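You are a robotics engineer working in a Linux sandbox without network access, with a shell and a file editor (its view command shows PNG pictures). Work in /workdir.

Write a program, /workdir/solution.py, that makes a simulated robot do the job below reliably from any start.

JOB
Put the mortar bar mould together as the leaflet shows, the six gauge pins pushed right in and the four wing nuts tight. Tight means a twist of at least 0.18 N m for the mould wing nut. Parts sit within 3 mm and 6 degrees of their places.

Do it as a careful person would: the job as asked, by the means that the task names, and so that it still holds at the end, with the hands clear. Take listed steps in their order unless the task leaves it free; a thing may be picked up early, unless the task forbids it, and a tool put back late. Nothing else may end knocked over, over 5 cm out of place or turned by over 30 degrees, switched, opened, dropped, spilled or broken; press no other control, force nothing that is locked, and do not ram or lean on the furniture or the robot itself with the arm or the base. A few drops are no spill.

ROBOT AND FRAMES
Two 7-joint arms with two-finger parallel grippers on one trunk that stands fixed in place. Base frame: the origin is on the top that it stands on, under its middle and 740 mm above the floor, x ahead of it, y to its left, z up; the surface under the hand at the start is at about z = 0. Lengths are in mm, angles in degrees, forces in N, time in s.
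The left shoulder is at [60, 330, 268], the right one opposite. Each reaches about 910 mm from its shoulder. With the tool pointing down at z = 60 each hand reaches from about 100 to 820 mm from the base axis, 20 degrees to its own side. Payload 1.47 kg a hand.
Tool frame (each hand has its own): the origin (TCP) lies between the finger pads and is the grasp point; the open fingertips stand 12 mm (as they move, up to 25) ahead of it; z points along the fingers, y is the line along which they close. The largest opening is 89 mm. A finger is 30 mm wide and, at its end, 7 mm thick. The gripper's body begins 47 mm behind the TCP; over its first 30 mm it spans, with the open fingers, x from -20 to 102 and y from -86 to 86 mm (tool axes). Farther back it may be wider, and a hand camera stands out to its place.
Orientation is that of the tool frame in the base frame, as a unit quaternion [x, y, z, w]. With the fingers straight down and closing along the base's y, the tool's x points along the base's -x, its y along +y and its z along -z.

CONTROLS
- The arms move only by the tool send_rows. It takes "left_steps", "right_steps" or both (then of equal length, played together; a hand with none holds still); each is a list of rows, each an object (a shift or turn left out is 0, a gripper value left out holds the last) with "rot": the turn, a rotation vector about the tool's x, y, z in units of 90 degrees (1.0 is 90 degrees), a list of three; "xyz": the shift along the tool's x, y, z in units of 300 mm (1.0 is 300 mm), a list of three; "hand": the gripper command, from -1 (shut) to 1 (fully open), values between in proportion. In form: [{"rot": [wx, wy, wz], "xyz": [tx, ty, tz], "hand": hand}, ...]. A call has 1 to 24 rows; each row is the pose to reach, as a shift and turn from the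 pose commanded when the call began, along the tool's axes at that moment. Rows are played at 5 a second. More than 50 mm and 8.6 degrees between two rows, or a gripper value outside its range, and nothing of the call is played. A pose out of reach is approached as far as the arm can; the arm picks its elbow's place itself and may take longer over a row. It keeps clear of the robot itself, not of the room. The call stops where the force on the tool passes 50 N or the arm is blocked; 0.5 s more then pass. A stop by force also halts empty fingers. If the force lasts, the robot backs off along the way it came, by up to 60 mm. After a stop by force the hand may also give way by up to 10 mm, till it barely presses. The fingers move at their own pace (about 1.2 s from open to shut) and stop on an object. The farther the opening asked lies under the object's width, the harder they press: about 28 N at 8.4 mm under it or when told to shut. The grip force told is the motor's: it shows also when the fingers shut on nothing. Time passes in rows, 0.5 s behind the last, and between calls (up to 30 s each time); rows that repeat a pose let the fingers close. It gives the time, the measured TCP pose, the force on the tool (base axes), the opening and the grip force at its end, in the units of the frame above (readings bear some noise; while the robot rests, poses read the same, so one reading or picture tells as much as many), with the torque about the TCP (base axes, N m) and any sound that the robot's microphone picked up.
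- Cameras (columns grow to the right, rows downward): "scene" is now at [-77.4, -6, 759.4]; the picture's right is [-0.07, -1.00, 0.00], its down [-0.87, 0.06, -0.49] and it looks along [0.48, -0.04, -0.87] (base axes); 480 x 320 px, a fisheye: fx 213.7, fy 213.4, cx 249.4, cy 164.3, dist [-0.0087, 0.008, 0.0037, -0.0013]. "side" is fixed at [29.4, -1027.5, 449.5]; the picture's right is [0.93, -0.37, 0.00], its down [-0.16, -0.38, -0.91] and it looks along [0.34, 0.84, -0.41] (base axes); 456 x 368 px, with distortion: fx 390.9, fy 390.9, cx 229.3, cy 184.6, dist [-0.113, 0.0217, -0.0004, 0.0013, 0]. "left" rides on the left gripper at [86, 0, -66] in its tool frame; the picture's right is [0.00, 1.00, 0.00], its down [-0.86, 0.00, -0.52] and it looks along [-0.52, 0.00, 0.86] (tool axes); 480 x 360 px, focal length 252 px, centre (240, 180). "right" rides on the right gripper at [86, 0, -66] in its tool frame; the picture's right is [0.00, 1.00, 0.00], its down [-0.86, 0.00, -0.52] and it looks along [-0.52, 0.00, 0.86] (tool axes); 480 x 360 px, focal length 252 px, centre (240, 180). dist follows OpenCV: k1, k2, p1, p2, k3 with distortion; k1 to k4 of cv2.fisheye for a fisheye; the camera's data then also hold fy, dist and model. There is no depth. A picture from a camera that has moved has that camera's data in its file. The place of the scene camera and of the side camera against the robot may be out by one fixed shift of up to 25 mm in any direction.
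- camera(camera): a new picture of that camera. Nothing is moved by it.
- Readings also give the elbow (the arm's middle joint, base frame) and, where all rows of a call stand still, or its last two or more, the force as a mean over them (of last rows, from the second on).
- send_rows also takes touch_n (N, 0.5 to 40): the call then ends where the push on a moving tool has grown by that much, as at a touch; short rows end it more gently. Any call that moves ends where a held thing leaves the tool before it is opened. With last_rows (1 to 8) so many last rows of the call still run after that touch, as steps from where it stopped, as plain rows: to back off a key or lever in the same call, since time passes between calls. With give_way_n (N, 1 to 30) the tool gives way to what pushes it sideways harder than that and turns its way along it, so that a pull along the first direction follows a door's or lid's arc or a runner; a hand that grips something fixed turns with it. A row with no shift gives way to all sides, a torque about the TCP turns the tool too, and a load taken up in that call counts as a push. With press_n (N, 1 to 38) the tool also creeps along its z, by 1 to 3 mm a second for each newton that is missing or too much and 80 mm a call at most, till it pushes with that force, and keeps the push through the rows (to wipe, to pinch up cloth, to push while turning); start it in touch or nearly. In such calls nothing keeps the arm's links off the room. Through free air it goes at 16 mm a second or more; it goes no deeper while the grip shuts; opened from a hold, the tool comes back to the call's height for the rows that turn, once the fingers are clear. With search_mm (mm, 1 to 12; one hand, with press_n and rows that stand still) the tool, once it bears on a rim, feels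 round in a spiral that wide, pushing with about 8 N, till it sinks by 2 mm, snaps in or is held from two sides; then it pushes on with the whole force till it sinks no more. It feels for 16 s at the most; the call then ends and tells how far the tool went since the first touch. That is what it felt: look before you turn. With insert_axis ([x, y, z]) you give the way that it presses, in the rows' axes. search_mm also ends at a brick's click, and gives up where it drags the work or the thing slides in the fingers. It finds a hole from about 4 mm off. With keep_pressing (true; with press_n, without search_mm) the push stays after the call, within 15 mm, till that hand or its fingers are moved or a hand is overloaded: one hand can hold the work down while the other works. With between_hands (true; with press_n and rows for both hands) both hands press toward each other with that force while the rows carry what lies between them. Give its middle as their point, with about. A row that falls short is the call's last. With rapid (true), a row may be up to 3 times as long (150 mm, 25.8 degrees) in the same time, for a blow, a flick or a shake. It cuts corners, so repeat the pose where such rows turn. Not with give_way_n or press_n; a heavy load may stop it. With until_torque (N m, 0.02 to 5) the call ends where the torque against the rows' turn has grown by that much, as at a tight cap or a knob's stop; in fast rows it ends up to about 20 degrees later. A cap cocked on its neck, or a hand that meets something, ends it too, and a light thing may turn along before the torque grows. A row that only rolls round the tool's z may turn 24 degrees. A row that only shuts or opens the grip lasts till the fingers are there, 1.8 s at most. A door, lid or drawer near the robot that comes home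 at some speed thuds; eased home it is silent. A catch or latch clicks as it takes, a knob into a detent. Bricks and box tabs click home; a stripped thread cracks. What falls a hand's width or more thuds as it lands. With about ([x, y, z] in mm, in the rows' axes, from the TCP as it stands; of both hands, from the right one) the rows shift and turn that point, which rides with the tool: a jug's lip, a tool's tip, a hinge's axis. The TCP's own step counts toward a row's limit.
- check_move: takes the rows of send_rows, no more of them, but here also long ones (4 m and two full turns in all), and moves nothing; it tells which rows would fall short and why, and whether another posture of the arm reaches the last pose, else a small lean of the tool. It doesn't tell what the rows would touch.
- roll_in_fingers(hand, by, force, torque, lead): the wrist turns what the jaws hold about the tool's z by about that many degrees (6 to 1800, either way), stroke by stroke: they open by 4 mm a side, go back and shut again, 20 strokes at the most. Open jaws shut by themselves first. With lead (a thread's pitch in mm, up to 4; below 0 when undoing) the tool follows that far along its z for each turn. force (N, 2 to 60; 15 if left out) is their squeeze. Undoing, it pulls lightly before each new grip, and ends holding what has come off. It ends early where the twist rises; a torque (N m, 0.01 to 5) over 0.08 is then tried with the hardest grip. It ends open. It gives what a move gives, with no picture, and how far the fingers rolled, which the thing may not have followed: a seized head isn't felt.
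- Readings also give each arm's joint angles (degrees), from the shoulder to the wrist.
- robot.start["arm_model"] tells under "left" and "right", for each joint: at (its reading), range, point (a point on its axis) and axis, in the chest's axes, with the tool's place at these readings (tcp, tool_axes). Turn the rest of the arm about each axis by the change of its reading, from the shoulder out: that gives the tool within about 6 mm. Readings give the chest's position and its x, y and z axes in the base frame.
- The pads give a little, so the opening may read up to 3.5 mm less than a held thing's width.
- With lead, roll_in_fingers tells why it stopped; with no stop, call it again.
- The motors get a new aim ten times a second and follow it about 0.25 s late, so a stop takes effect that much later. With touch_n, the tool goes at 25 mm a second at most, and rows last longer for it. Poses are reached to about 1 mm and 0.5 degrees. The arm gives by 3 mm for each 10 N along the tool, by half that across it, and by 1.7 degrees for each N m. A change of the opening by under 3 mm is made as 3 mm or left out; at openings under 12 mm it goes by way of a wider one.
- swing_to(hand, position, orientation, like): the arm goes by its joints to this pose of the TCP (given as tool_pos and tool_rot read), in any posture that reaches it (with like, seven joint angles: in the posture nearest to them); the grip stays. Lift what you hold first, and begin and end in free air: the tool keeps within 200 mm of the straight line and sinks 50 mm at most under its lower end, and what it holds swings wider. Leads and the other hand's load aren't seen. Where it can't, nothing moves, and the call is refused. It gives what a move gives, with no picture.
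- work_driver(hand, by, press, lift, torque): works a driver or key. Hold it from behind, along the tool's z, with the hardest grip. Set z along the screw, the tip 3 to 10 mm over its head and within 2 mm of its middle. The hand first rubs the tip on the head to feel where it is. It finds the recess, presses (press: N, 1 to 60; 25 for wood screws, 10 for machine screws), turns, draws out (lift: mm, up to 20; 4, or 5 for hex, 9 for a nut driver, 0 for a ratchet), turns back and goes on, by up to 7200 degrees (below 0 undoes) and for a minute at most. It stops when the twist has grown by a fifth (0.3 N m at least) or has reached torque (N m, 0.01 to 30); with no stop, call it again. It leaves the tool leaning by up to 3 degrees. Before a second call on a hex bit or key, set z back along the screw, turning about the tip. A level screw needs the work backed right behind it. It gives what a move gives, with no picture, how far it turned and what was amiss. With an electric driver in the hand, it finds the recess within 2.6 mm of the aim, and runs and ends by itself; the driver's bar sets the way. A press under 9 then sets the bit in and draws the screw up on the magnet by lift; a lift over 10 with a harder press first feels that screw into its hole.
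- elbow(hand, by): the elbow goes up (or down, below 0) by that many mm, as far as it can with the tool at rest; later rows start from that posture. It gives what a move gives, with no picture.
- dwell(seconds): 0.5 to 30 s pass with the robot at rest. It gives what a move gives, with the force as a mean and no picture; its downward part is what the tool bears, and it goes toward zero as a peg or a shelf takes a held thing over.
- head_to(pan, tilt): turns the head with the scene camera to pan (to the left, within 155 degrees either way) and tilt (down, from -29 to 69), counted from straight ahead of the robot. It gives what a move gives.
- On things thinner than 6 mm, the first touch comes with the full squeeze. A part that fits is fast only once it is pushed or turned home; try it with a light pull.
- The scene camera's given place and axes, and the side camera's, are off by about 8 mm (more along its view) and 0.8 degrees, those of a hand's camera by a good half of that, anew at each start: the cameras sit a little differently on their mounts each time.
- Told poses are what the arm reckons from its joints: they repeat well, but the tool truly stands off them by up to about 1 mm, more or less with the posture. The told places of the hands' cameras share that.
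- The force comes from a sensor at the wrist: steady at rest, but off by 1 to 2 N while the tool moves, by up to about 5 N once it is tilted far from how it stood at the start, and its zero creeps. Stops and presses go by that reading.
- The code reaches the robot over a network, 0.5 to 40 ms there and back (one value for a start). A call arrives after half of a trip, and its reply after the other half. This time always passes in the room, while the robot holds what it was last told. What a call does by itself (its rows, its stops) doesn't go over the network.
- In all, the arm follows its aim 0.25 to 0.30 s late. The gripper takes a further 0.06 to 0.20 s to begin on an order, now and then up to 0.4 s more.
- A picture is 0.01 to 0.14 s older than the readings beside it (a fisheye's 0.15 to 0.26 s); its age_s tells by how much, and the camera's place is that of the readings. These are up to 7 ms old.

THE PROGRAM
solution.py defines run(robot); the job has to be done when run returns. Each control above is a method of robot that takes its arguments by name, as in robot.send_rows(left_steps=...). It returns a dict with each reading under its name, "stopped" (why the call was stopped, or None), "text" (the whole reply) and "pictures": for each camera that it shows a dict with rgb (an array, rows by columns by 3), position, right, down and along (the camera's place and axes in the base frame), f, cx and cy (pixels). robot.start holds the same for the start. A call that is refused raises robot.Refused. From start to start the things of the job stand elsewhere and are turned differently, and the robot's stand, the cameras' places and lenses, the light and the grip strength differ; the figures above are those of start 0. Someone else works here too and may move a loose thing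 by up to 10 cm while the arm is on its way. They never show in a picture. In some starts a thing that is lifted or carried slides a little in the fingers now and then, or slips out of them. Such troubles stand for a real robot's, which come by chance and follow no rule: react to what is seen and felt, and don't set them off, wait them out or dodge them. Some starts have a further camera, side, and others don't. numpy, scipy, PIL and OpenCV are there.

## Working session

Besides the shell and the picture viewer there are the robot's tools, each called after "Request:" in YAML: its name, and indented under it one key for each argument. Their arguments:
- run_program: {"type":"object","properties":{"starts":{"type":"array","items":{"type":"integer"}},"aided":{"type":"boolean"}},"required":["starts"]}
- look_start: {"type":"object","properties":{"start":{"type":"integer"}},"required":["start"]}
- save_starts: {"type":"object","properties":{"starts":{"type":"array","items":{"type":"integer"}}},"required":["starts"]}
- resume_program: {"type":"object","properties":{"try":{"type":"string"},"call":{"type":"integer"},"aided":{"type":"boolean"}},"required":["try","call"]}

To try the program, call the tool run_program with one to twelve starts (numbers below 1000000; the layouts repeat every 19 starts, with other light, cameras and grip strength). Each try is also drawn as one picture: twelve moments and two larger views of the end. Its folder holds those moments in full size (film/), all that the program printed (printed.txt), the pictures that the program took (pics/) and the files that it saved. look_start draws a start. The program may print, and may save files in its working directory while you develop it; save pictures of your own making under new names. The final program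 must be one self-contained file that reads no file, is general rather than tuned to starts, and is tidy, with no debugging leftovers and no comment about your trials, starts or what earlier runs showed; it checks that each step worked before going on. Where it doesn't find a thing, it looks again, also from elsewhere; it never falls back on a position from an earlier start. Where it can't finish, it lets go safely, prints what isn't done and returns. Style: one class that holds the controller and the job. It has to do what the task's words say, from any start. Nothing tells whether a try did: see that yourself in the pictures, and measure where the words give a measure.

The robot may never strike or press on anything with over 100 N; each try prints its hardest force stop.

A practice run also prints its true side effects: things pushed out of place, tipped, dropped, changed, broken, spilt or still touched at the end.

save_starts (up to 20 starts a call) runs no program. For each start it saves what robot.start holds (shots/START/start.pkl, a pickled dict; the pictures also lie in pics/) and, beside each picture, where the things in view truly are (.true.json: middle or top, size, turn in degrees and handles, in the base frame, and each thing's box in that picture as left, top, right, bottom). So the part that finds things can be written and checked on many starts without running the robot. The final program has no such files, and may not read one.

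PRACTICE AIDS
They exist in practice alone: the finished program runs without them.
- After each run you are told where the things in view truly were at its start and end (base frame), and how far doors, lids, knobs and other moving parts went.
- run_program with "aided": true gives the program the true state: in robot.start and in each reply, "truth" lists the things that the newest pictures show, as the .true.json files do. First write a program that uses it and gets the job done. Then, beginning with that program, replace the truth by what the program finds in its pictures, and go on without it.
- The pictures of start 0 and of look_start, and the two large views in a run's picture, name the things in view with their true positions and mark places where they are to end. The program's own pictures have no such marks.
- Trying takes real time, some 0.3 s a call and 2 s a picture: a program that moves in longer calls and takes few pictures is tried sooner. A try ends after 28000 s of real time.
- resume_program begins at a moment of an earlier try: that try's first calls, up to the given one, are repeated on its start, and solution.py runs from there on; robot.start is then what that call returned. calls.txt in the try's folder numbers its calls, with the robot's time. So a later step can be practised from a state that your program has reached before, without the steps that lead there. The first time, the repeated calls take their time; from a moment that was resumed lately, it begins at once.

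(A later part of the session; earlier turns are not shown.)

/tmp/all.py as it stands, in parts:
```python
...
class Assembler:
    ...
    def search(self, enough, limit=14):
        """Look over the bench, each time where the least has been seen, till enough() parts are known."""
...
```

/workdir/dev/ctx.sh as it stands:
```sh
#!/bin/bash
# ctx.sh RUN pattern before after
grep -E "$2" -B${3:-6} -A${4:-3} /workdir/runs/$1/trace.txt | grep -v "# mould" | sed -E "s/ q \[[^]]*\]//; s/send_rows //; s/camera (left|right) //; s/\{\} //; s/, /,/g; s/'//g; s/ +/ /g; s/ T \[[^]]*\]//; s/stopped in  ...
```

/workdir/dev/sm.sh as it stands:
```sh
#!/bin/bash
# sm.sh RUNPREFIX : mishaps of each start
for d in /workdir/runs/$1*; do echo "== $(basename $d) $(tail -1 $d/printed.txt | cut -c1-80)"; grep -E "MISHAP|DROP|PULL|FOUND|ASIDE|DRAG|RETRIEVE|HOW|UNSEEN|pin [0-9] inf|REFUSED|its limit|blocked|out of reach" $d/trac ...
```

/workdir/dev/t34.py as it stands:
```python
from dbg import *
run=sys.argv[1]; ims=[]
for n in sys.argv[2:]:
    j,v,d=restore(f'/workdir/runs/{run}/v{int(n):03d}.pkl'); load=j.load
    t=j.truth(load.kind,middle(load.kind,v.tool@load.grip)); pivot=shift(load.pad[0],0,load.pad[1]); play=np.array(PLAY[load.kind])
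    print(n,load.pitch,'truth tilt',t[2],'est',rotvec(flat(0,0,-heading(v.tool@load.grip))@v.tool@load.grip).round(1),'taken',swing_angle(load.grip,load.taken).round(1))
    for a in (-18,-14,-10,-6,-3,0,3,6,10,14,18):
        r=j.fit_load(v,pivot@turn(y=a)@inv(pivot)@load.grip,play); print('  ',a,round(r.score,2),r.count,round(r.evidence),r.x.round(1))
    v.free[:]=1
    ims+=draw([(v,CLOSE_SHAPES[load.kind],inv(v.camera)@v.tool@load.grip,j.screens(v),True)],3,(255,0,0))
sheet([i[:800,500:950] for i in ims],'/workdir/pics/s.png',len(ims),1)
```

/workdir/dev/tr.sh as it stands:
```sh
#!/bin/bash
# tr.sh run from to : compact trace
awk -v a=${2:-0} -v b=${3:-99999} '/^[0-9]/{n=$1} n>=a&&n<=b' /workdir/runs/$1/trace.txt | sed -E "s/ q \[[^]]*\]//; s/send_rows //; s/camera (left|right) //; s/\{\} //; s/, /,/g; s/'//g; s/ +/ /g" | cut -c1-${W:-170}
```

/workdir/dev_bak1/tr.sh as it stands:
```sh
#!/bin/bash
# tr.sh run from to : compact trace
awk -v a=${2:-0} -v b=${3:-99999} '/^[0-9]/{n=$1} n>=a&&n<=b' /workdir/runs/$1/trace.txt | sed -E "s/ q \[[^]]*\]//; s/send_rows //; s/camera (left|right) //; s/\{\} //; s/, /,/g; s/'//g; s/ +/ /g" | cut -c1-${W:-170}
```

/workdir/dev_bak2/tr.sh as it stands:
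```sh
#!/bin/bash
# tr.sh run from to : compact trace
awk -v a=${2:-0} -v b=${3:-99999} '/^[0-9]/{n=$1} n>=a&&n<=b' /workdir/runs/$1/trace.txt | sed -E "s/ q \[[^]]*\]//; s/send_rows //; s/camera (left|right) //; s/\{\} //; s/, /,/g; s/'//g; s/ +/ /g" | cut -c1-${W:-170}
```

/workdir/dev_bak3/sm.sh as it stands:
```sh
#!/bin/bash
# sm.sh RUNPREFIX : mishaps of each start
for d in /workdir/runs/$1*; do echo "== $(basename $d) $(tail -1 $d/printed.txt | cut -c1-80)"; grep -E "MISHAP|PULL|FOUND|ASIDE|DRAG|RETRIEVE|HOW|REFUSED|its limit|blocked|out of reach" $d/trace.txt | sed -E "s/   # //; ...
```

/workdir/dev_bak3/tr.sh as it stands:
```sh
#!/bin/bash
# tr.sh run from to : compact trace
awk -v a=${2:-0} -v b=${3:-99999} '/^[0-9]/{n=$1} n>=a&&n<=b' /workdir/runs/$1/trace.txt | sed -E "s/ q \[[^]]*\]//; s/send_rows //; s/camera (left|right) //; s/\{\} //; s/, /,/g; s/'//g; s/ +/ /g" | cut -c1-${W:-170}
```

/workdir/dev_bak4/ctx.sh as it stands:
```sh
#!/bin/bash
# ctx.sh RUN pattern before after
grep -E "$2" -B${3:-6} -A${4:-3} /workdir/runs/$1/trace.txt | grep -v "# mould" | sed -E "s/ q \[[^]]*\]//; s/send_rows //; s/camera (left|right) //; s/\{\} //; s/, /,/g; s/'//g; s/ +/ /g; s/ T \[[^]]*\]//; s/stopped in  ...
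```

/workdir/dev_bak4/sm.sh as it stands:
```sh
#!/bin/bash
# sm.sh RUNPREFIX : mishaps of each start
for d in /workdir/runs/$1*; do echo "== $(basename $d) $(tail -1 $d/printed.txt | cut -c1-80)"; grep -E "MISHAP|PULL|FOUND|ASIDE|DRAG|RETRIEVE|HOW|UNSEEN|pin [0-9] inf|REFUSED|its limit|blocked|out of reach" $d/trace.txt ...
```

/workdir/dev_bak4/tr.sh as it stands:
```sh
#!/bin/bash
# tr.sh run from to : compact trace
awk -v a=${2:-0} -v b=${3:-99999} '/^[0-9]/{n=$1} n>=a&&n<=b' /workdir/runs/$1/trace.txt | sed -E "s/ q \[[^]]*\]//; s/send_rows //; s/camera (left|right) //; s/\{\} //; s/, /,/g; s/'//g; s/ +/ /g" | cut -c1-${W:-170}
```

View /workdir/pics/s.png

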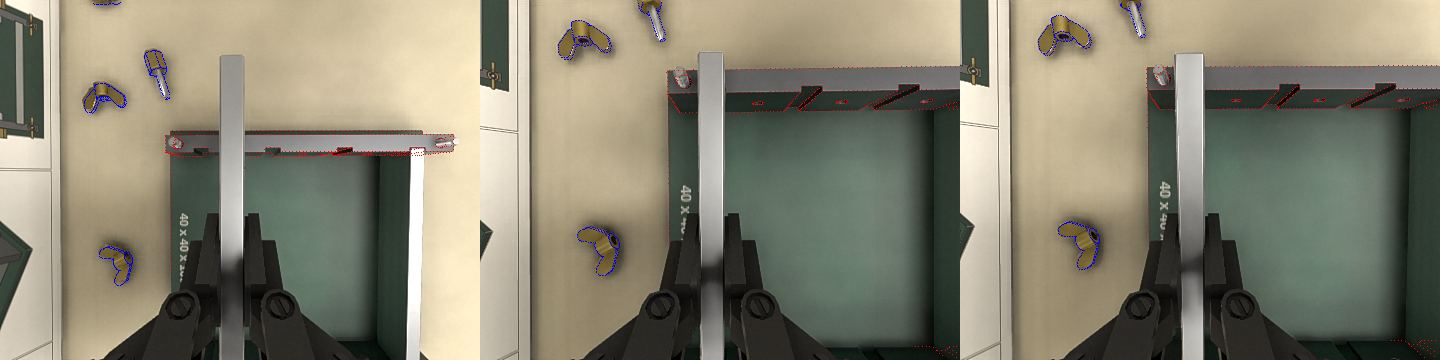

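```bash
cd /workdir/dev; sed -i 's/swing_angle(load.grip,load.taken).round(1)/round(swing_angle(load.grip,load.taken),1)/' t34.py; python3 t34.py 048_start66 50 52 60 65; grep -n "def find_edges" -A24 c_fit.py
```

```text
50 30 truth tilt 0 est [-0.1 -0.1 -0. ] taken 0.1
   -18 0.67 84 23 [-0.  -0.3 -0.  -0.   0.1 -0. ]
   -14 0.77 84 31 [ 0.2 -0.3 -0.1 -0.   0.2 -0.1]
   -10 0.83 82 35 [-0.6 -0.3  0.1 -0.  -0.1 -0.1]
   -6 0.75 59 20 [ 2.7  0.1 -0.  -0.   0.5  0.1]
   -3 0.72 58 19 [ 1.4  0.1  0.2 -0.   0.   0.1]
   0 0.72 59 19 [-0.   0.1 -0.   0.   0.2 -0. ]
   3 0.71 60 18 [-1.   0.1  0.1 -0.  -0.1  0. ]
   6 0.71 56 18 [-1.8  0.1  0.3 -0.  -0.5  0. ]
   10 0.52 59 7 [-2.6 -0.   0.1 -0.  -0.3  0. ]
   14 0.45 50 3 [-3.  -0.2 -0.1 -0.  -0.1 -0. ]
   18 0.41 54 0 [-3.  -0.2 -0.  -0.  -0.1 -0.1]
52 30 truth tilt 7 est [-0.1  0.7  0. ] taken 0.1
   -18 0.6 83 17 [-0.1 -0.3 -0.  -0.   0.   0. ]
   -14 0.66 84 21 [ 0.2 -0.4 -0.1 -0.   0.1 -0. ]
   -10 0.72 85 27 [ 0.4 -0.4 -0.2 -0.   0.1 -0. ]
   -6 0.77 83 31 [ 0.3 -0.4 -0.2 -0.   0.2 -0.1]
   -3 0.9 81 41 [ 2.3 -0.4  0.1 -0.   0.3 -0.1]
   0 1.0 81 49 [ 1.  -0.4 -0.1 -0.   0.4 -0.1]
   3 0.99 81 48 [ 0.  -0.4  0.2 -0.  -0.2 -0.1]
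   6 0.89 84 41 [-0.8 -0.4  0.4  0.  -0.4 -0.1]
   10 0.78 78 30 [-1.8 -0.4  0.1 -0.  -0.2 -0.2]
   14 0.7 72 21 [-2.2 -0.4  0.1 -0.  -0.1 -0.2]
   18 0.42 52 1 [-2.2 -0.2  0.1 -0.  -0.  -0.1]
60 30 truth tilt 15 est [-0.6  0.4  0. ] taken 0.6
   -18 0.75 69 24 [ 0.1  0.1 -0.1 -0.1  0.1  0.1]
   -14 0.8 78 31 [ 6.8  0.  -0.  -0.   1.2  0. ]
   -10 0.81 77 32 [ 4.5  0.  -0.  -0.   0.8  0. ]
   -6 0.87 76 36 [ 2.5  0.  -0.1 -0.   0.4  0. ]
   -3 0.84 80 35 [ 1.1  0.1 -0.1 -0.   0.2 -0. ]
   0 0.84 80 35 [-0.1  0.  -0.2 -0.   0.1 -0. ]
   3 0.88 82 39 [-1.1  0.1 -0.2 -0.   0.1 -0.1]
   6 0.94 82 44 [-1.9  0.1 -0.2 -0.   0.  -0.1]
   10 0.93 75 40 [-2.7  0.1  0.2 -0.  -0.2 -0.1]
   14 0.74 77 26 [-0.6  0.1  0.5  0.  -0.4 -0.1]
   18 0.62 73 16 [-0.1  0.   0.1 -0.  -0.  -0.2]
65 30 truth tilt 14 est [ 0.  -0.2  0. ] taken 0.6
   -18 0.61 85 18 [ 0.1  0.1 -0.  -0.1  0.1  0.1]
   -14 0.82 90 38 [ 6.8  0.   0.  -0.1  1.2  0. ]
   -10 0.82 87 36 [ 4.5  0.  -0.  -0.   0.7  0. ]
   -6 0.86 84 38 [ 2.5  0.  -0.1 -0.   0.4 -0. ]
   -3 0.82 87 36 [ 1.1  0.  -0.1 -0.   0.2 -0. ]
   0 0.83 84 36 [-0.1  0.  -0.1 -0.   0.1 -0. ]
   3 0.92 85 44 [-0.4  0.  -0.1 -0.   0.1 -0.1]
   6 0.95 85 47 [-1.2  0.   0.1 -0.  -0.2 -0.1]
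   10 0.88 76 37 [-2.   0.1  0.1 -0.  -0.1 -0.2]
   14 0.85 71 32 [-2.4  0.1  0.5  0.  -0.4 -0.1]
   18 0.72 76 24 [-2.3  0.   0.1 -0.  -0.  -0.2]
48:def find_edges(view, edges, reach):
49-    """For each edge sample: how far across it the picture's edge lies (px), and that edge's contrast."""
50-    offsets = np.arange(-reach - 1, reach + 1.01, 0.5)
51-    places = edges.pixels[:, None] + offsets[None, :, None] * edges.across[:, None]
52-    profile = sum(sample(view.image, places + k * edges.along[:, None]) for k in (-1, 0, 1)) / 3
53-    slope = np.linalg.norm(profile[:, 2:] - profile[:, :-2], axis=2) / np.sqrt(3)
54-    offsets = offsets[1:-1]
55-    left, middle, right = slope[:, :-2], slope[:, 1:-1], slope[:, 2:]
56-    merit = np.where((middle >= left) & (middle > right), np.sqrt(middle), 0.0)
57-    merit *= np.exp(-0.5 * (offsets[1:-1] / (0.7 * reach)) ** 2)
58-    best = merit.argmax(axis=1)
59-    rows = np.arange(len(best))
60-    a, b, c = left[rows, best], middle[rows, best], right[rows, best]
61-    found = offsets[1:-1][best] + 0.25 * np.clip((a - c) / np.minimum(a - 2 * b + c, -1e-6), -1, 1)
62-    return found, np.where(merit[rows, best] > 0, b, 0.0)
63-
64-
65-def fit(layout, spread, reaches=(6, 4, 3, 2, 1.5)):
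66-    """Find the numbers x (near 0, within about spread) that lay shapes onto the edges in pictures.
67-
68-    layout(x) lists (view, shape, its frame as seen from the camera, solids in the way, is it the hand itself).
69-    """
70-    spread = np.asarray(spread, float)
71-    x = np.zeros(len(spread))
72-    for reach in reaches:
```

View /workdir/pics/s.png

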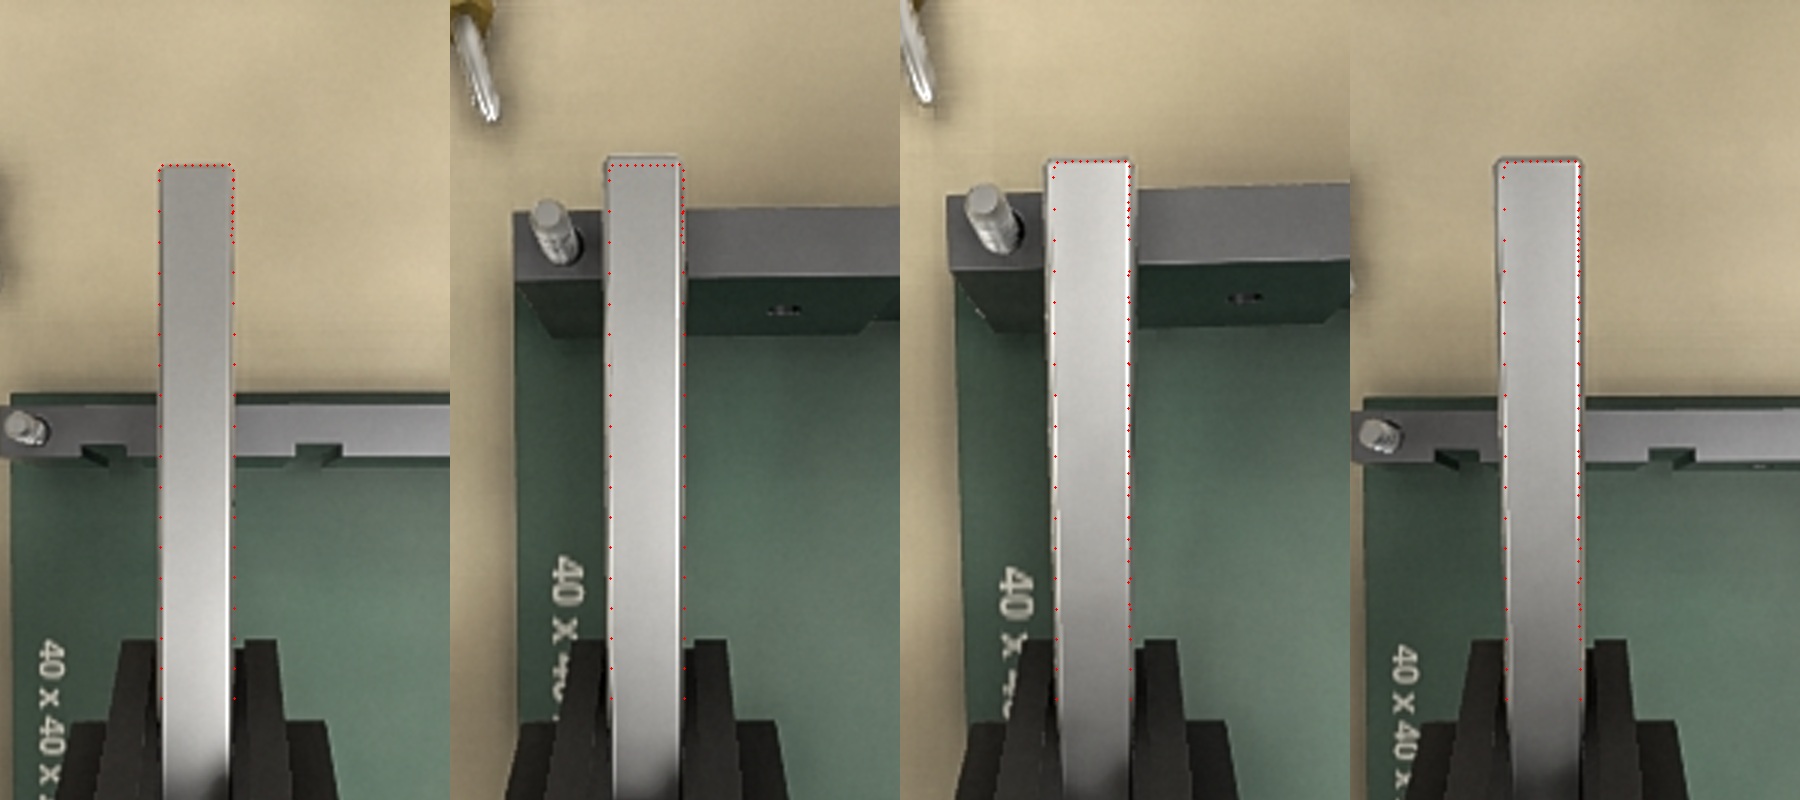

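```bash
cd /workdir/dev; cat > t35.py <<'E'
import re,glob,sys,collections
C=collections.defaultdict(lambda:[0,0,0])
for f in sorted(sum((glob.glob(f'/workdir/runs/{r}*/trace.txt') for r in sys.argv[1:]),[])):
    key=None
    for l in open(f):
        m=re.search(r'PICK \w+ (plate|wall) \[.*\] (-?\d+) (\d+)',l)
        if 'PICK' in l: key=(m[1],int(m[2])) if m else None
        if m: C[key][0]+=1
        if key and 'did not go in' in l: C[key][1]+=1; print(f[14:25],key,end='; ')
        if key and 'slipped' in l: C[key][2]+=1; print('\nSLIP',f[14:25],key,l[l.index('['):].replace("'",'')[12:110].strip())
print()
for k in sorted(C): print(k,C[k])
E
python3 t35.py 044 045 048; grep -E "^(192|193|194|197|201|203|205|261|264) " /workdir/runs/048_start66/trace.txt | sed -E "s/ q .*//"
```

```text
SLIP 045_start33 ('plate', -12) eliver, lower_bar, line_up, move, glide, play, check_load]
045_start33 ('wall', -12); 045_start33 ('wall', -12); 045_start33 ('wall', -12); 045_start33 ('wall', -12); 045_start33 ('wall', -12); 045_start33 ('wall', -12); 045_start33 ('wall', -12); 045_start33 ('wall', -12); 045_start33 ('wall', -12); 045_start33 ('wall', -12); 045_start33 ('wall', -12); 
SLIP 048_start58 ('plate', -12) ropping, deliver, travel, check_load]
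048_start58 ('plate', -12); 
SLIP 048_start58 ('plate', 0) ropping, deliver, set_aside, set_aside, travel, check_load]
048_start58 ('wall', -12); 
SLIP 048_start60 ('wall', -12) ick_up, pick_up, move, glide, play, check_load]
048_start61 ('wall', -12); 048_start63 ('wall', -12); 048_start64 ('plate', -12); 
SLIP 048_start66 ('plate', -12) ick_up, pick_up, move, glide, play, check_load]
048_start66 ('wall', 30); 048_start66 ('wall', 30); 048_start66 ('wall', 30); 048_start66 ('wall', 45); 048_start66 ('wall', 45); 048_start66 ('wall', 45); 
SLIP 048_start66 ('wall', -12) ick_up, pick_up, move, glide, play, check_load]
048_start68 ('plate', -12); 
('plate', -12) [47, 3, 3]
('plate', 0) [2, 0, 1]
('plate', 30) [1, 0, 0]
('wall', -12) [93, 14, 2]
('wall', 0) [1, 0, 0]
('wall', 15) [1, 0, 0]
('wall', 30) [4, 3, 0]
('wall', 45) [4, 3, 0]
192 send_rows left 3 {} t 327.4 [471.8, -94.5, 90.6] F [-0.4, -1.0, -5.0] T [0.14, -0.1, -0.09] w 10.0 28.1
193 send_rows left 24 {} t 332.8 [471.1, -94.1, 86.8] F [-1.8, -0.3, -0.3] T [0.08, 0.32, -0.09] w 10.0 28.3
194 send_rows left 24 {'touch_n': 9} t 338.1 [470.7, -93.5, 82.8] F [-0.6, 1.3, -0.4] T [0.14, 0.39, -0.21] w 10.0 27.7
197 send_rows left 24 {'touch_n': 9} t 344.3 [471.1, -93.8, 79.2] F [-0.2, -0.8, -0.9] T [0.18, 0.3, -0.11] w 10.0 27.4
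201 send_rows left 24 {'touch_n': 9} t 350.5 [470.3, -93.3, 73.6] F [0.4, -0.5, -3.1] T [0.14, 0.13, -0.11] w 10.0 27.8
203 send_rows left 5 {} t 352.1 [470.5, -93.4, 76.2] F [-0.1, -0.7, -4.9] T [0.11, -0.08, -0.07] w 10.0 28.2
205 send_rows left 24 {'touch_n': 9} t 357.2 [469.9, -93.4, 71.9] F [0.3, -0.2, -3.1] T [0.14, 0.12, -0.14] w 10.0 27.8
261 send_rows left 24 {'touch_n': 9} t 450.3 [472.4, -92.7, 81.8] F [-0.6, -1.2, -5.2] T [0.17, -0.13, -0.11] w 10.0 27.4
264 send_rows left 24 {'touch_n': 9} t 456.5 [471.7, -93.2, 71.3] F [-2.7, -0.8, -3.6] T [0.17, -0.15, -0.06] w 10.0 28.0
```

```bash
cd /workdir/dev; cat > t36.py <<'E'
import re,glob,sys,collections,numpy as np
np.set_printoptions(precision=2,suppress=True,linewidth=200)
rows=[]
for f in sorted(sum((glob.glob(f'/workdir/runs/{r}*/trace.txt') for r in sys.argv[1:]),[])):
    if 'start33' in f: continue
    key=None; prev=None; cur=None
    for l in open(f):
        m=re.search(r'PICK \w+ (plate|wall) \[.*\] (-?\d+) (\d+)',l)
        if 'PICK' in l: key=(m[1],int(m[2])) if m else None
        if not key: continue
        m=re.match(r'\d+ send_rows \w+ (\d+) (\{.*\}) t .* F (\[.*?\]) T (\[.*?\])',l)
        if m:
            w=np.array(eval(m[3])+eval(m[4]))
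            if m[1]=='24' and m[2]=='{}' and cur is None: cur=dict(f=f[14:25],key=key,free=prev,seq=[])
            if m[1]=='24' and cur: d=w-cur['free']; cur['seq'].append((round(d[2]),round(np.hypot(d[3],d[4]),2)))
            prev=w
        if cur and ('STEP' in l or 'MISHAP' in l): cur['ok']='STEP' in l; rows.append(cur); cur=None
T=np.array([r['seq'][0][1] for r in rows]); print(len(T),np.histogram(T,[0,.05,.1,.15,.2,.25,.3,.4,2])[0])
for r in rows:
    if r['seq'][0][1]>.15 or not r['ok']: print(r['f'],r['key'],r['ok'],len(r['seq']),*[f'{a}/{b}' for a,b in r['seq'][:6]])
E
python3 t36.py 044 045 048
```

```text
140 [65 53 12  4  2  1  2  1]
045_start19 ('wall', -12) True 7 4/0.25 0/0.08 0/0.08 0/0.01 0/0.06 1/0.14
048_start58 ('plate', -12) False 3 8/0.03 4/0.09 0/0.0
048_start58 ('wall', -12) False 4 2/0.2 2/0.18 3/0.24 0/0.07
048_start61 ('wall', -12) False 20 0/0.02 0/0.03 0/0.05 0/0.03 1/0.08 1/0.11
048_start62 ('wall', -12) True 6 3/0.17 0/0.07 1/0.03 0/0.02 0/0.02 4/0.04
048_start63 ('wall', -12) False 3 2/0.09 2/0.15 0/0.03
048_start64 ('plate', -12) False 3 10/0.08 4/0.03 0/0.03
048_start64 ('plate', -12) True 7 0/0.16 -1/0.05 4/0.06 0/0.09 0/0.05 0/0.06
048_start64 ('wall', 15) True 6 2/0.16 0/0.03 0/0.04 0/0.05 0/0.05 2/0.07
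048_start65 ('wall', -12) True 7 5/0.38 1/0.18 1/0.07 0/0.07 0/0.04 8/0.23
048_start65 ('wall', -12) True 6 5/0.32 1/0.1 0/0.08 0/0.07 0/0.07 4/0.14
048_start66 ('wall', 30) False 17 5/0.42 5/0.49 4/0.4 2/0.23 2/0.22 2/0.22
048_start66 ('wall', 30) False 18 0/0.04 0/0.04 1/0.06 4/0.11 3/0.14 2/0.35
048_start66 ('wall', 30) False 17 0/0.11 0/0.06 2/0.17 1/0.09 4/0.1 6/0.21
048_start66 ('wall', 45) False 20 0/0.08 0/0.05 0/0.03 0/0.01 0/0.01 5/0.34
048_start66 ('wall', 45) False 17 0/0.05 4/0.3 6/0.38 6/0.39 2/0.17 3/0.19
048_start66 ('wall', 45) False 18 0/0.07 0/0.06 1/0.07 1/0.01 3/0.2 1/0.03
048_start68 ('plate', -12) False 3 9/0.11 2/0.0 0/0.02
048_start68 ('plate', 0) True 7 1/0.21 1/0.16 0/0.12 0/0.05 0/0.08 0/0.05
```

```bash
cd /workdir/dev; W=150 ./tr.sh 048_start66 380 500 | sed -E "s/stopped in row/stop/; s/\((left|right) hand\)//; s/touch_n: //; s/: the force.*//" | grep -E "#|24" | grep -v "camera\|^[0-9]* v0" | cut -c1-120 | head -50;  W=150 ./tr.sh 048_start66 618 690 | grep "#" | cut -c1-120
```

```text
380 left 24 t 632.1 [472.6,-94.6,80.9] F [-0.3,-1.4,-5.4] T [0.2,-0.06,-0.12] w 10.0 27.7 
381 left 24 t 637.5 [472.6,-94.3,91.9] F [-0.4,-1.4,-5.1] T [0.23,-0.09,-0.12] w 10.0 27.4 
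 # MISHAP RuntimeError(the wall did not go in) [fit_next,dropping,deliver,lower_bar]
 # ASIDE wall False 4 [382 t=639.4 real=1134]
 # load wall 0.74 59 same err[0.8 0. 0.3] yaw-0.2 tilt13
 # STEP fit_next (wall,) False 660.8
 # PICK left wall [240. 80. 20.] -12 36 True 1.0
391 swing_to left 0 t 664.7 [241.7,81.8,138.7] F [0.1,-0.5,0.1] T [0.1,-0.01,-0.04] w 55.6 0.0 
393 left 1 t 665.9 [241.9,82.0,137.8] F [-0.1,-1.0,0.1] T [0.17,-0.03,-0.04] w 35.5 0.0 
394 left 5 t 667.5 [241.6,81.2,77.6] F [0.1,-1.0,0.3] T [0.16,0.0,-0.04] w 35.5 0.0 
396 left 1 t 668.3 [241.0,81.4,70.5] F [0.0,-1.1,0.2] T [0.17,-0.01,-0.03] w 35.5 0.0 
397 left 7 {6} t 670.2 [240.9,80.9,38.0] F [-0.5,-1.3,-0.1] T [0.21,-0.08,-0.03] w 35.5 0.1 
398 left 1 t 671.8 [240.7,81.1,38.5] F [-0.2,-1.7,1.6] T [0.11,0.03,-0.05] w 10.0 28.1 
399 left 7 t 673.7 [240.9,81.4,137.9] F [0.3,-1.2,-5.2] T [0.19,0.05,-0.05] w 10.0 27.8 
 # load wall 0.83 118 [ 0. -0.5 0.3 -0. 0.1 -0.1] err[-0.3 -0.9 0.3] yaw0.2 tilt0
 # load wall 0.79 121 same err[-0.8 0.8 -0.2] yaw-0.1 tilt0
 # mould 0.85 864 [ 1.17 0.91 -0.05 0.25 -0.43 -0.46 0.08 -0.26 -0.15 -0.05] err[ -0.5 0.1 -32.8] yaw-0.2 tilt0
405 left 24 t 684.3 [466.6,6.8,87.6] F [-0.2,-1.4,-5.3] T [0.18,0.04,-0.07] w 10.0 28.0 
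406 left 24 {9} t 689.7 [466.3,7.1,83.9] F [0.1,-0.4,-5.3] T [0.17,0.0,-0.11] w 10.0 28.4 
 # load wall 0.81 105 same err[-0.1 0.2 0.3] yaw-0.1 tilt0
 # height 33.0
409 left 24 {9} t 695.9 [466.3,7.0,72.6] F [-0.2,-1.1,-4.8] T [0.21,-0.02,-0.05] w 10.0 28.3 
 # load wall 0.77 97 same err[-0.2 0.2 -0. ] yaw-0.2 tilt0
 # height 21.8
412 left 24 {9} t 702.0 [466.4,7.0,61.2] F [-0.3,-1.6,-5.0] T [0.11,-0.06,0.06] w 10.0 27.9 
 # load wall 0.82 90 same err[-0.3 0.5 -0.1] yaw-0.5 tilt0
 # height 10.8
415 left 24 {9} t 708.2 [466.3,7.1,50.7] F [0.0,-1.5,-4.9] T [0.19,0.0,-0.07] w 10.0 28.5 
 # load wall 0.90 80 [-0.2 0.1 0.9 0. -0.1 0.1] err[-0.6 0.4 -0.8] yaw-0.2 tilt0
 # height -0.7
418 left 24 {9} t 714.0 [466.2,7.3,50.5] F [-0.2,-0.9,0.1] T [0.21,-0.45,-0.02] w 10.0 27.8 stop 22 
 # load wall 0.90 80 [-0.2 -0. 0.1 -0. -0.3 -0. ] err[-0.7 0.7 -1.1] yaw-0.3 tilt0
 # height -0.8
 # STEP fit_next (wall,) True 717.6
 # PICK left wall [861. 19. 20.] 45 36 True 6.1
424 v105 [pick_up,grasp,locate]
428 left 1 t 724.4 [850.6,20.4,67.1] F [0.4,-0.1,0.3] T [0.04,0.06,0.01] w 35.5 0.1 
 # load wall 0.91 56 [-0.3 -0.1 -0.3 0. 0. -0.1] err[-0.5 0.9 -0.1] yaw-0.5 tilt0
 # load wall 0.84 57 same err[-1.3 1. 0.1] yaw-0.6 tilt0
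 # mould 0.88 472 [-0.81 -0.28 0.02 -0.21 0.02 -0.11 0. 0.03 0. -0. ] err[ 0.3 0.3 -33.2] yaw-0.2 tilt0
440 left 24 t 745.1 [456.5,-43.2,82.9] F [-1.4,0.9,-4.3] T [0.07,0.21,-0.06] w 10.0 27.5 
441 left 24 {9} t 750.6 [456.3,-43.3,79.2] F [-3.4,1.4,-4.1] T [0.08,0.13,0.02] w 10.0 27.8 
 # load wall 1.00 55 [ 0.3 -0.1 11. -0. -3. 0. ] err[ 6.9 0.5 -7.1] yaw-0.0 tilt0
 # height 32.7
444 left 24 {9} t 757.0 [456.2,-43.0,68.2] F [0.2,-0.7,-4.6] T [0.0,0.13,-0.05] w 10.0 27.9 
 # load wall 1.00 56 [ 1.4 0. 8. 0. -3.9 -0. ] err[ 5.1 0.6 -3.8] yaw-0.0 tilt0
 # height 22.4
448 left 24 {9} t 764.9 [454.2,-43.3,61.0] F [0.3,-0.3,-4.4] T [0.03,0.15,0.03] w 10.0 27.3 
 # load wall 0.96 55 same err[ 5.7 0.4 -4. ] yaw-0.2 tilt4
 # height 11.3
 # MISHAP RuntimeError(the wall did not go in) [fit_next,dropping,deliver,lower_bar]
 # ASIDE wall False 4 [623 t=1076.6 real=2274]
 # load wall 0.94 53 same err[ 0.8 -0.4 -10.4] yaw-0.2 tilt8
 # STEP fit_next (wall,) False 1097.8
 # PICK left wall [280. 0. 20.] -12 36 True 0.8
 # MISHAP RuntimeError(the wall slipped out of the fingers) [fit_next,pick_up,pick_up,move,glide,play,check_load]
 # mould 0.91 664 [-0.78 0.43 -0.06 -0.3 -0.05 -0. 0.01 0.23 -0.83 -0.01] err[ 0.9 -0.1 -33.3] yaw-0.2 tilt0
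 # PICK left wall [280. 2. 20.] -12 36 True 0.6
 # load wall 0.80 108 [-0.9 -0.7 -0. -0. 0.1 0. ] err[ 1.3 1.5 -0.3] yaw0.4 tilt1
 # load wall 0.88 117 [ 0.4 -0.1 -0.7 -0. 0.5 0.2] err[-0.4 0.6 0.8] yaw-0.4 tilt1
 # mould 0.88 716 [ 1.32 0.05 -0.02 -0.18 -0.15 -0.6 0.04 0.18 -0.17 -0.01] err[ -0.4 -0.1 -33.2] yaw-0.2 tilt0
 # load wall 0.88 117 [-0.4 -0. 0.6 0. -0.3 -0. ] err[-0.6 0.9 -0.3] yaw-0.1 tilt1
 # height 32.6
 # load wall 0.88 100 same err[-1.1 0. 0. ] yaw-0.0 tilt1
 # height 21.9
 # load wall 0.85 92 same err[-0.2 0. 0.6] yaw-0.1 tilt1
 # height 10.4
 # load wall 0.85 81 same err[-0.8 0. 0.3] yaw-0.5 tilt0
 # height 0.7
 # load wall 0.86 80 [-0. 0.3 0.9 0. 0.3 0.1] err[-0.8 0.1 -0.9] yaw-0.4 tilt0
 # height -0.4
 # STEP fit_next (wall,) True 1175.2
 # DRAG wall [679 t=1175.2 real=2485]
```

```bash
cd /workdir/dev; W=150 ./ctx.sh 048_start58 "plate slipped" 7 8 | cut -c1-150; for s in 60 66; do W=150 ./ctx.sh 048_start$s "(wall|plate) slipped" 2 0; done
```

```text
55 left 7 {6} t 89.1 [461.0,-188.8,37.3] F [0.1,0.0,0.2] w 35.9 0.1 
56 left 1 t 90.4 [461.0,-188.6,37.4] F [0.1,0.1,0.2] w 12.0 27.9 
57 left 7 t 92.5 [460.7,-187.7,137.4] F [0.2,-0.1,-6.5] w 12.0 28.2 
58 v017 [fit_next,pick_up,pick_up]
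 # load plate 0.88 193 [-0.2 -0.9 0.5 -0. 0.1 0. ] err[ 1.4 0.8 -0.7] yaw0.3 tilt0
59 swing_to left 0 t 95.0 [514.1,-100.1,174.8] F [0.3,-0.1,-6.7] w 12.0 27.7 
60 swing_to left 0 t 97.1 [490.4,-20.8,130.7] F [0.9,0.9,0.0] w 0.0 22.1 stopped : the held thing left the tool; the commanded pose is now the measure
 # MISHAP (the plate slipped out of the fingers) [fit_next,dropping,deliver,travel,check_load]
61 left 1 t 99.2 [489.1,-22.7,130.9] F [0.2,-0.1,0.1] w 88.0 0.1 
62 swing_to left 0 t 100.7 [434.5,-20.8,175.4] F [0.3,-0.1,0.4] w 88.0 0.1 
63 left 1 t 101.5 [435.0,-20.8,175.2] F [0.2,-0.1,0.3] w 88.0 0.0 
64 v018 [search,look_down,look_at]
65 swing_to left 0 t 104.5 [512.0,-12.5,248.0] F [0.1,-0.3,0.0] w 88.0 0.0 
66 v019 [advance,fit_next,search]
67 swing_to left 0 t 107.3 [362.5,-12.4,248.6] F [0.1,-0.1,0.2] w 88.0 0.0 
--
122 left 7 {6} t 203.9 [502.8,-35.5,37.8] F [0.1,0.3,0.1] w 35.9 0.2 
123 left 1 t 205.4 [503.1,-35.1,38.8] F [0.8,0.6,0.3] w 12.0 28.4 
124 left 7 t 207.4 [503.1,-35.1,138.5] F [0.2,0.1,-6.8] w 12.0 27.8 
125 v035 [fit_next,pick_up,pick_up]
 # load plate 0.45 103 ASTRAY [-0.7 -0.5 0.4 -0. -0.1 -0.2] same err[ 8.7 -2. -12. ] yaw0.2 tilt0
 # ASIDE plate True 1 [125 t=207.4 real=331]
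126 swing_to left 0 t 217.0 [430.6,-129.3,138.9] F [-2.4,-3.3,-0.3] w 0.0 22.7 stopped : the held thing left the tool; the commanded pose is now the m
 # MISHAP (the plate slipped out of the fingers) [fit_next,dropping,deliver,set_aside,set_aside,travel,check_load]
127 left 1 t 219.3 [436.4,-123.4,137.7] F [0.1,0.0,0.2] w 88.3 0.0 
128 swing_to left 0 t 220.5 [477.7,-101.7,126.2] F [-0.3,0.6,0.1] w 88.3 0.0 
129 left 1 t 221.2 [478.4,-101.8,125.8] F [0.2,0.1,0.2] w 88.3 0.0 
130 v036 [search,look_down,look_at]
 # PICK left plate [ 450. -102. 20.] -12 36 True 0.4
131 left 1 t 223.2 [478.3,-101.7,125.7] F [0.0,0.1,0.2] w 56.4 0.2 
132 swing_to left 0 t 224.6 [446.9,-102.4,137.1] F [0.3,0.3,0.0] w 56.4 0.0 
207 left 1 t 351.9 [114.6,-56.0,38.4] F [0.3,-0.2,0.1] w 10.0 27.9 
208 left 7 t 353.4 [114.9,-57.5,118.1] F [0.0,-0.2,0.1] w 0.0 22.9 stop 6 : the held thing left the tool; the commanded pose is now the 
 # MISHAP (the wall slipped out of the fingers) [fit_next,pick_up,pick_up,move,glide,play,check_load]
54 left 1 t 87.9 [642.7,116.0,37.4] F [1.0,0.1,0.3] w 12.1 27.4 
55 left 7 t 89.3 [642.5,115.9,102.4] F [0.0,0.0,0.4] w 0.0 21.7 stop 5 : the held thing left the tool; the commanded pose is now the 
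 # MISHAP (the plate slipped out of the fingers) [fit_next,pick_up,pick_up,move,glide,play,check_load]
--
640 left 1 t 1110.4 [278.4,-1.5,38.6] F [0.1,-0.7,0.0] w 10.0 27.7 
641 left 7 t 1111.7 [278.4,-1.2,106.1] F [-0.1,-0.9,0.4] w 0.0 22.6 stop 5 : the held thing left the tool; the commanded pose is now the 
 # MISHAP (the wall slipped out of the fingers) [fit_next,pick_up,pick_up,move,glide,play,check_load]
```

```bash
cd /workdir/dev; sed -n 48,125p g_holds.py; grep -n "def reaching" -A75 g_holds.py
```

```text
                    for yaw in (0, 180) for pitch in (0, 8)]


def nut_holds():
    """By the hub; by the wing tips it can only be moved."""
    holds = [hold(np.eye(4), (0, 0, 6), yaw, pitch, low_pad(pitch, 4.5 if pitch else 2.8, 12), 12, 30, abs(pitch) / 20)
             for yaw in (0, 180) for pitch in (0, 20, -20, 40)]
    return holds + [hold(np.eye(4), (0, 0, 14.5), yaw, pitch, low_pad(pitch, 10, 36), 36, 50, 1 + pitch / 20, False)
                    for yaw in (90, -90) for pitch in (0, 20)]


def reaching(dice, along):
    """A random turn of the tool, often square to a heading, a pitch, and a spot on the fingers' lowest edge."""
    yaw = along + 90 * dice.integers(4) + dice.integers(2) * dice.uniform(-45, 45)
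    pitch = dice.choice((0, 0, 0, 0, 20, -20, 40, -35))
    return yaw, pitch, np.array([0 if pitch else dice.uniform(-13, 13), 0])


def random_pinch(blob, dice, along):
    """A hold that only serves to get a heap out of where it lies."""
    yaw, pitch, aside = reaching(dice, along)
    points = carry(turn(z=-yaw), blob.points)
    off = dice.uniform() * (dice.choice(points[:, 0]) - points[:, 0].mean())
    x = points[:, 0].mean() + off
    across = points[np.abs(points[:, 0] - x + aside[0]) < 22, 1]
    width, rise = np.ptp(across), dice.choice((0, 0, 0, 0, 6, 12, 22))
    opening = min(6 * np.ceil((width + dice.uniform(4, 14)) / 6), 84)
    y = across.min() + width / 2 + dice.uniform(-0.5, 0.5) * (opening - width - 3)
    cost = width / 12 + rise / 4 + abs(aside[0]) / 8 + abs(off) / 6 + abs(pitch) / 30
    return hold(np.eye(4), carry(turn(z=yaw), (x, y, blob.floor + 6 + rise)), yaw, pitch,
                low_pad(pitch, 5, 16) + aside, None, opening, cost, False)


def random_poke(blob, dice, along, way, raking):
    """A hold that sets the tips of the shut fingers on top of a heap, or else down behind it."""
    yaw, pitch, aside = reaching(dice, along)
    off = dice.uniform() * (dice.choice(blob.points) - blob.spot)
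    rise = 12 if raking else dice.choice((1.5, 1.5, 7, 13.5))
    option = hold(np.eye(4), (*(blob.spot + off)[:2], blob.floor + rise), yaw, pitch, low_pad(pitch, 0, 0) + aside,
                  None, 0, np.linalg.norm(off) / 6 + abs(aside[0]) / 8 + abs(pitch) / 40 + rise / 6, False)
    option.raking = raking
    if not raking:
        tips = carry(inv(option.grip), box_corners((-15, 15, -7, 7, fingertip(0) - 14, fingertip(0))))
        back = (tips @ unit(way)).max() - (blob.points @ unit(way)).min() + 3
        option.grip = option.grip @ shift(*back * unit(way))
    return option


HOLDS = {'plate': bar_holds(12), 'wall': bar_holds(10), 'pin': pin_holds(), 'nut': nut_holds(),
         'lying nut': lying_nut_holds()}
RESTS = {'plate': np.eye(4), 'wall': np.eye(4), 'pin': PIN_LYING, 'nut': np.eye(4), 'lying nut': NUT_LYING}
SPINS = {'plate': (0,), 'wall': (0, 180), 'pin': (0,), 'nut': range(0, 360, 15)}
HOVER = shift(z=100)
PLAY = {'plate': (2, 0.3, 1, 0.1, 1, 0.2), 'wall': (2, 0.3, 1, 0.1, 1, 0.2),
        'pin': (1.5, 0.2, 0.02, 5, 0.7, 0.7), 'nut': (1.5, 0.2, 0.02, 0.7, 1.5, 2)}
THREAD_START = 6.0
PIN_OUT = shift(x=-27)
NUT_CLEAR = 48.0
TIGHT = 0.33
TURNING = shift(z=5.5 + fingertip(12)) @ DOWN
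PULLING = shift(z=3.5 + fingertip(6)) @ DOWN


def trailing(stud, way, drag_radius=110.0):
    """How the base slides and turns when it is pulled by a stud, all in its own frame."""
    lever = np.array([-stud[1], stud[0]]) / drag_radius
    slide = np.linalg.solve(np.eye(2) + np.outer(lever, lever), way)
    return flat(*slide, np.degrees(lever @ slide / drag_radius))


def stance(part):
    return 'odd' if part.odd else 'lying nut' if is_lying(part.kind, part.pose) else part.kind


def approach(kind, seat, grip):
    """The tool's poses on the way that brings a held part from above to its seat."""
    if kind == 'pin':
        return [seat @ step @ inv(grip) for step in (shift(20, 0, 72), shift(z=32) @ PIN_OUT, PIN_OUT, np.eye(4))]
59:def reaching(dice, along):
60-    """A random turn of the tool, often square to a heading, a pitch, and a spot on the fingers' lowest edge."""
61-    yaw = along + 90 * dice.integers(4) + dice.integers(2) * dice.uniform(-45, 45)
62-    pitch = dice.choice((0, 0, 0, 0, 20, -20, 40, -35))
63-    return yaw, pitch, np.array([0 if pitch else dice.uniform(-13, 13), 0])
64-
65-
66-def random_pinch(blob, dice, along):
67-    """A hold that only serves to get a heap out of where it lies."""
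68-    yaw, pitch, aside = reaching(dice, along)
69-    points = carry(turn(z=-yaw), blob.points)
70-    off = dice.uniform() * (dice.choice(points[:, 0]) - points[:, 0].mean())
71-    x = points[:, 0].mean() + off
72-    across = points[np.abs(points[:, 0] - x + aside[0]) < 22, 1]
73-    width, rise = np.ptp(across), dice.choice((0, 0, 0, 0, 6, 12, 22))
74-    opening = min(6 * np.ceil((width + dice.uniform(4, 14)) / 6), 84)
75-    y = across.min() + width / 2 + dice.uniform(-0.5, 0.5) * (opening - width - 3)
76-    cost = width / 12 + rise / 4 + abs(aside[0]) / 8 + abs(off) / 6 + abs(pitch) / 30
77-    return hold(np.eye(4), carry(turn(z=yaw), (x, y, blob.floor + 6 + rise)), yaw, pitch,
78-                low_pad(pitch, 5, 16) + aside, None, opening, cost, False)
79-
80-
81-def random_poke(blob, dice, along, way, raking):
82-    """A hold that sets the tips of the shut fingers on top of a heap, or else down behind it."""
83-    yaw, pitch, aside = reaching(dice, along)
84-    off = dice.uniform() * (dice.choice(blob.points) - blob.spot)
85-    rise = 12 if raking else dice.choice((1.5, 1.5, 7, 13.5))
86-    option = hold(np.eye(4), (*(blob.spot + off)[:2], blob.floor + rise), yaw, pitch, low_pad(pitch, 0, 0) + aside,
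87-                  None, 0, np.linalg.norm(off) / 6 + abs(aside[0]) / 8 + abs(pitch) / 40 + rise / 6, False)
88-    option.raking = raking
89-    if not raking:
90-        tips = carry(inv(option.grip), box_corners((-15, 15, -7, 7, fingertip(0) - 14, fingertip(0))))
91-        back = (tips @ unit(way)).max() - (blob.points @ unit(way)).min() + 3
92-        option.grip = option.grip @ shift(*back * unit(way))
93-    return option
94-
95-
96-HOLDS = {'plate': bar_holds(12), 'wall': bar_holds(10), 'pin': pin_holds(), 'nut': nut_holds(),
97-         'lying nut': lying_nut_holds()}
98-RESTS = {'plate': np.eye(4), 'wall': np.eye(4), 'pin': PIN_LYING, 'nut': np.eye(4), 'lying nut': NUT_LYING}
99-SPINS = {'plate': (0,), 'wall': (0, 180), 'pin': (0,), 'nut': range(0, 360, 15)}
100-HOVER = shift(z=100)
101-PLAY = {'plate': (2, 0.3, 1, 0.1, 1, 0.2), 'wall': (2, 0.3, 1, 0.1, 1, 0.2),
102-        'pin': (1.5, 0.2, 0.02, 5, 0.7, 0.7), 'nut': (1.5, 0.2, 0.02, 0.7, 1.5, 2)}
103-THREAD_START = 6.0
104-PIN_OUT = shift(x=-27)
105-NUT_CLEAR = 48.0
106-TIGHT = 0.33
107-TURNING = shift(z=5.5 + fingertip(12)) @ DOWN
108-PULLING = shift(z=3.5 + fingertip(6)) @ DOWN
109-
110-
111-def trailing(stud, way, drag_radius=110.0):
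112-    """How the base slides and turns when it is pulled by a stud, all in its own frame."""
113-    lever = np.array([-stud[1], stud[0]]) / drag_radius
114-    slide = np.linalg.solve(np.eye(2) + np.outer(lever, lever), way)
115-    return flat(*slide, np.degrees(lever @ slide / drag_radius))
116-
117-
118-def stance(part):
119-    return 'odd' if part.odd else 'lying nut' if is_lying(part.kind, part.pose) else part.kind
120-
121-
122-def approach(kind, seat, grip):
123-    """The tool's poses on the way that brings a held part from above to its seat."""
124-    if kind == 'pin':
125-        return [seat @ step @ inv(grip) for step in (shift(20, 0, 72), shift(z=32) @ PIN_OUT, PIN_OUT, np.eye(4))]
126-    if kind == 'nut':
127-        return descent(shift(z=THREAD_START) @ seat @ inv(grip))
128-    # From a little aside and toward the camera, the bar doesn't hide what it has to go onto.
129-    aside = shift(30 * np.sign(grip[0, 0]), 24, 76)
130-    return [seat @ step @ inv(grip) for step in (aside, shift(z=60), np.eye(4))]
131-
132-
133-def reach_in(tool):
134-    """The way to a pose that may lie under something: down, and then along the fingers."""
```

```bash
cd /workdir/dev; N=300 W=110 ./sm.sh 048_start67 | sed -n '44,200p' | grep -v "got at" | head -24;  N=300 W=110 ./sm.sh 048_start57 | sed -n '28,200p' | grep -v "lying nut False" | head -70
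```

```text
1 RETRIEVE pin odd [305. 217. 19.] 0 [655 t=1173.8]
1 HOW [300. 217. 20.] 215 right 0 24.0 [299. 230. 38.] 96 pinch 5.7 [658 t=1176.3]
1 ASIDE odd True 1 [667 t=1202.7]
1 DROP nut above [408. 150. 185.] [718 t=1294.5]
1 MISHAP FORCED drop of nut) [fit_next, dropping]
1 ASIDE lying nut False 1 [763 t=1364.0]
1 DROP nut near [343. 105. 201.] [784 t=1403.0]
1 MISHAP FORCED drop of nut) [fit_next, dropping]
1 ASIDE lying nut False 1 [805 t=1433.2]
1 MISHAP the nut did not go onto its stud) [deliver, start_nut]
1 ASIDE nut True 2 [854 t=1534.5]
1 MISHAP the nut did not go onto its stud) [deliver, start_nut]
1 ASIDE nut True 2 [901 t=1635.2]
1 MISHAP the nut did not go onto its stud) [deliver, start_nut]
1 ASIDE nut True 2 [949 t=1736.1]
1 MISHAP the nut did not go onto its stud) [deliver, start_nut]
1 ASIDE nut True 2 [997 t=1836.9]
1 MISHAP the nut did not go onto its stud) [deliver, start_nut]
1 ASIDE nut True 2 [1045 t=1934.5]
1 MISHAP the nut did not go onto its stud) [deliver, start_nut]
1 ASIDE nut True 2 [1092 t=2027.0]
1 MISHAP the nut did not go onto its stud) [deliver, start_nut]
1 ASIDE nut True 2 [1139 t=2128.2]
1 MISHAP the nut did not go onto its stud) [deliver, start_nut]
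1 RETRIEVE pin odd [272. -97. 19.] 0 [597 t=1080.5]
1 HOW [270. -98. 20.] 206 left 20 0 [267. -88. 52.] 82 (rake, [-4.0, -30.0]) 4.5 [601 t=1085.1]
1 RETRIEVE pin odd [ 269. -128. 19.] 0 [613 t=1114.3]
1 HOW [ 265. -128. 20.] 223 left 0 0 [ 258. -128. 48.] -9 (rake, [4.0, 30.0]) 6.8 [616 t=1116.9]
1 RETRIEVE pin odd [273. -98. 19.] 0 [628 t=1146.6]
1 HOW [269. -98. 20.] 222 left 0 0 [ 256. -114. 43.] 172 (push, [8.0, 54.0]) 5.1 [631 t=1148.7]
1 RETRIEVE pin odd [284. -51. 19.] 0 [643 t=1183.7]
1 HOW [280. -47. 20.] 103 left 0 30.0 [267. -49. 38.] 172 pinch 5.2 [646 t=1185.9]
1 MISHAP "a move was cut short: stopped in row 3 (left hand): the force on the tool changed by as much as was as
1 ASIDE odd True 1 [656 t=1213.6]
1 MISHAP the pin is not where it was) [grasp, locate]
1 MISHAP the pin slipped out of the fingers) [play, check_load]
1 RETRIEVE pin pin [322. 27. 7.] 0 [676 t=1251.3]
1 HOW [311. 30. 8.] 199 left -20 0 [313. 39. 40.] -98 (rake, [-33.0, 44.0]) 8.3 [680 t=1256.8]
1 MISHAP the pin slipped out of the fingers) [play, check_load]
1 pin 1 inf err[-3.8 24. 18.9] yaw-5.0 tilt37
1 pin 2 inf err[-53.3 30.9 18.9] yaw-5.0 tilt37
1 pin 1 inf err[-3.9 25. 18.4] yaw-5.0 tilt37
1 pin 2 inf err[-53.4 31.9 18.4] yaw-5.0 tilt37
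1 pin 1 inf err[-3.7 24.7 18.4] yaw-5.0 tilt37
1 pin 2 inf err[-53.2 31.7 18.4] yaw-5.0 tilt37
1 MISHAP a pin is missing from the mould) [inspect_pins, strike_off]
1 RETRIEVE pin pin [318. 35. 7.] 0 [717 t=1326.2]
1 HOW [306. 35. 8.] 204 right 0 24.0 [306. 49. 26.] -98 pinch 5.3 [720 t=1329.2]
1 ASIDE odd True 1 [732 t=1359.9]
1 MISHAP the pin is not clear to see) [pick_up, grasp]
1 MISHAP the pin is not where it was) [grasp, locate]
1 pin 2 inf err[-49.6 6.7 -0.6] yaw0.0 tilt124
1 pin 2 inf err[-49.3 6.7 -0.5] yaw0.0 tilt124
1 pin 2 inf err[-49.2 6.7 -0.8] yaw0.0 tilt124
1 MISHAP a pin is missing from the mould) [inspect_pins, strike_off]
1 RETRIEVE pin pin [ 301. -218. 7.] 0 [799 t=1464.2]
1 HOW [ 302. -205. 8.] 217 left 0 24.0 [ 300. -214. 26.] -98 pinch 3.2 [802 t=1467.7]
1 ASIDE odd True 1 [812 t=1495.3]
1 MISHAP the pin is not where it was) [grasp, locate]
1 MISHAP the pin slipped out of the fingers) [play, check_load]
1 MISHAP the nut slipped out of the fingers) [play, check_load]
1 DROP nut line [ 394. -181. 134.] [926 t=1713.7]
1 MISHAP FORCED drop of nut) [fit_next, dropping]
1 MISHAP the nut slipped out of the fingers) [play, check_load]
1 DROP nut over [ 238. -133. 195.] [1117 t=2050.1]
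1 MISHAP FORCED drop of nut) [fit_next, dropping]
1 RETRIEVE nut odd [ 311. -131. 22.] 0 [1121 t=2054.0]
1 HOW [ 311. -131. 20.] 506 left 0 0 [ 308. -132. 48.] 82 (rake, [8.0, 54.0]) 7.6 [1124 t=2057.1]
1 RETRIEVE nut odd [ 315. -116. 22.] 0 [1137 t=2089.2]
1 HOW [ 315. -116. 20.] 486 left 0 36.0 [ 310. -112. 38.] 172 pinch 6.1 [1140 t=2091.4]
1 ASIDE odd True 1 [1150 t=2121.1]
1 MISHAP the nut is not where it was) [grasp, locate]
1 MISHAP the nut slipped out of the fingers) [travel, check_load]
1 MISHAP the nut slipped out of the fingers) [travel, check_load]
2 MISHAP the nut was not caught) [pick_up, grasp]
1 MISHAP the nut slipped out of the fingers) [travel, check_load]
1 MISHAP the nut slipped out of the fingers) [play, check_load]
4 MISHAP the nut was not caught) [pick_up, grasp]
1 RETRIEVE nut lying nut [236. 110. 6.] 4 [1351 t=2450.2]
1 HOW [235. 105. 8.] 103 right 0 24.0 [231. 107. 26.] 169 pinch 1.9 [1355 t=2455.1]
1 ASIDE odd True 1 [1364 t=2490.1]
1 MISHAP the nut is not where it was) [grasp, locate]
1 MISHAP the nut slipped out of the fingers) [play, check_load]
```

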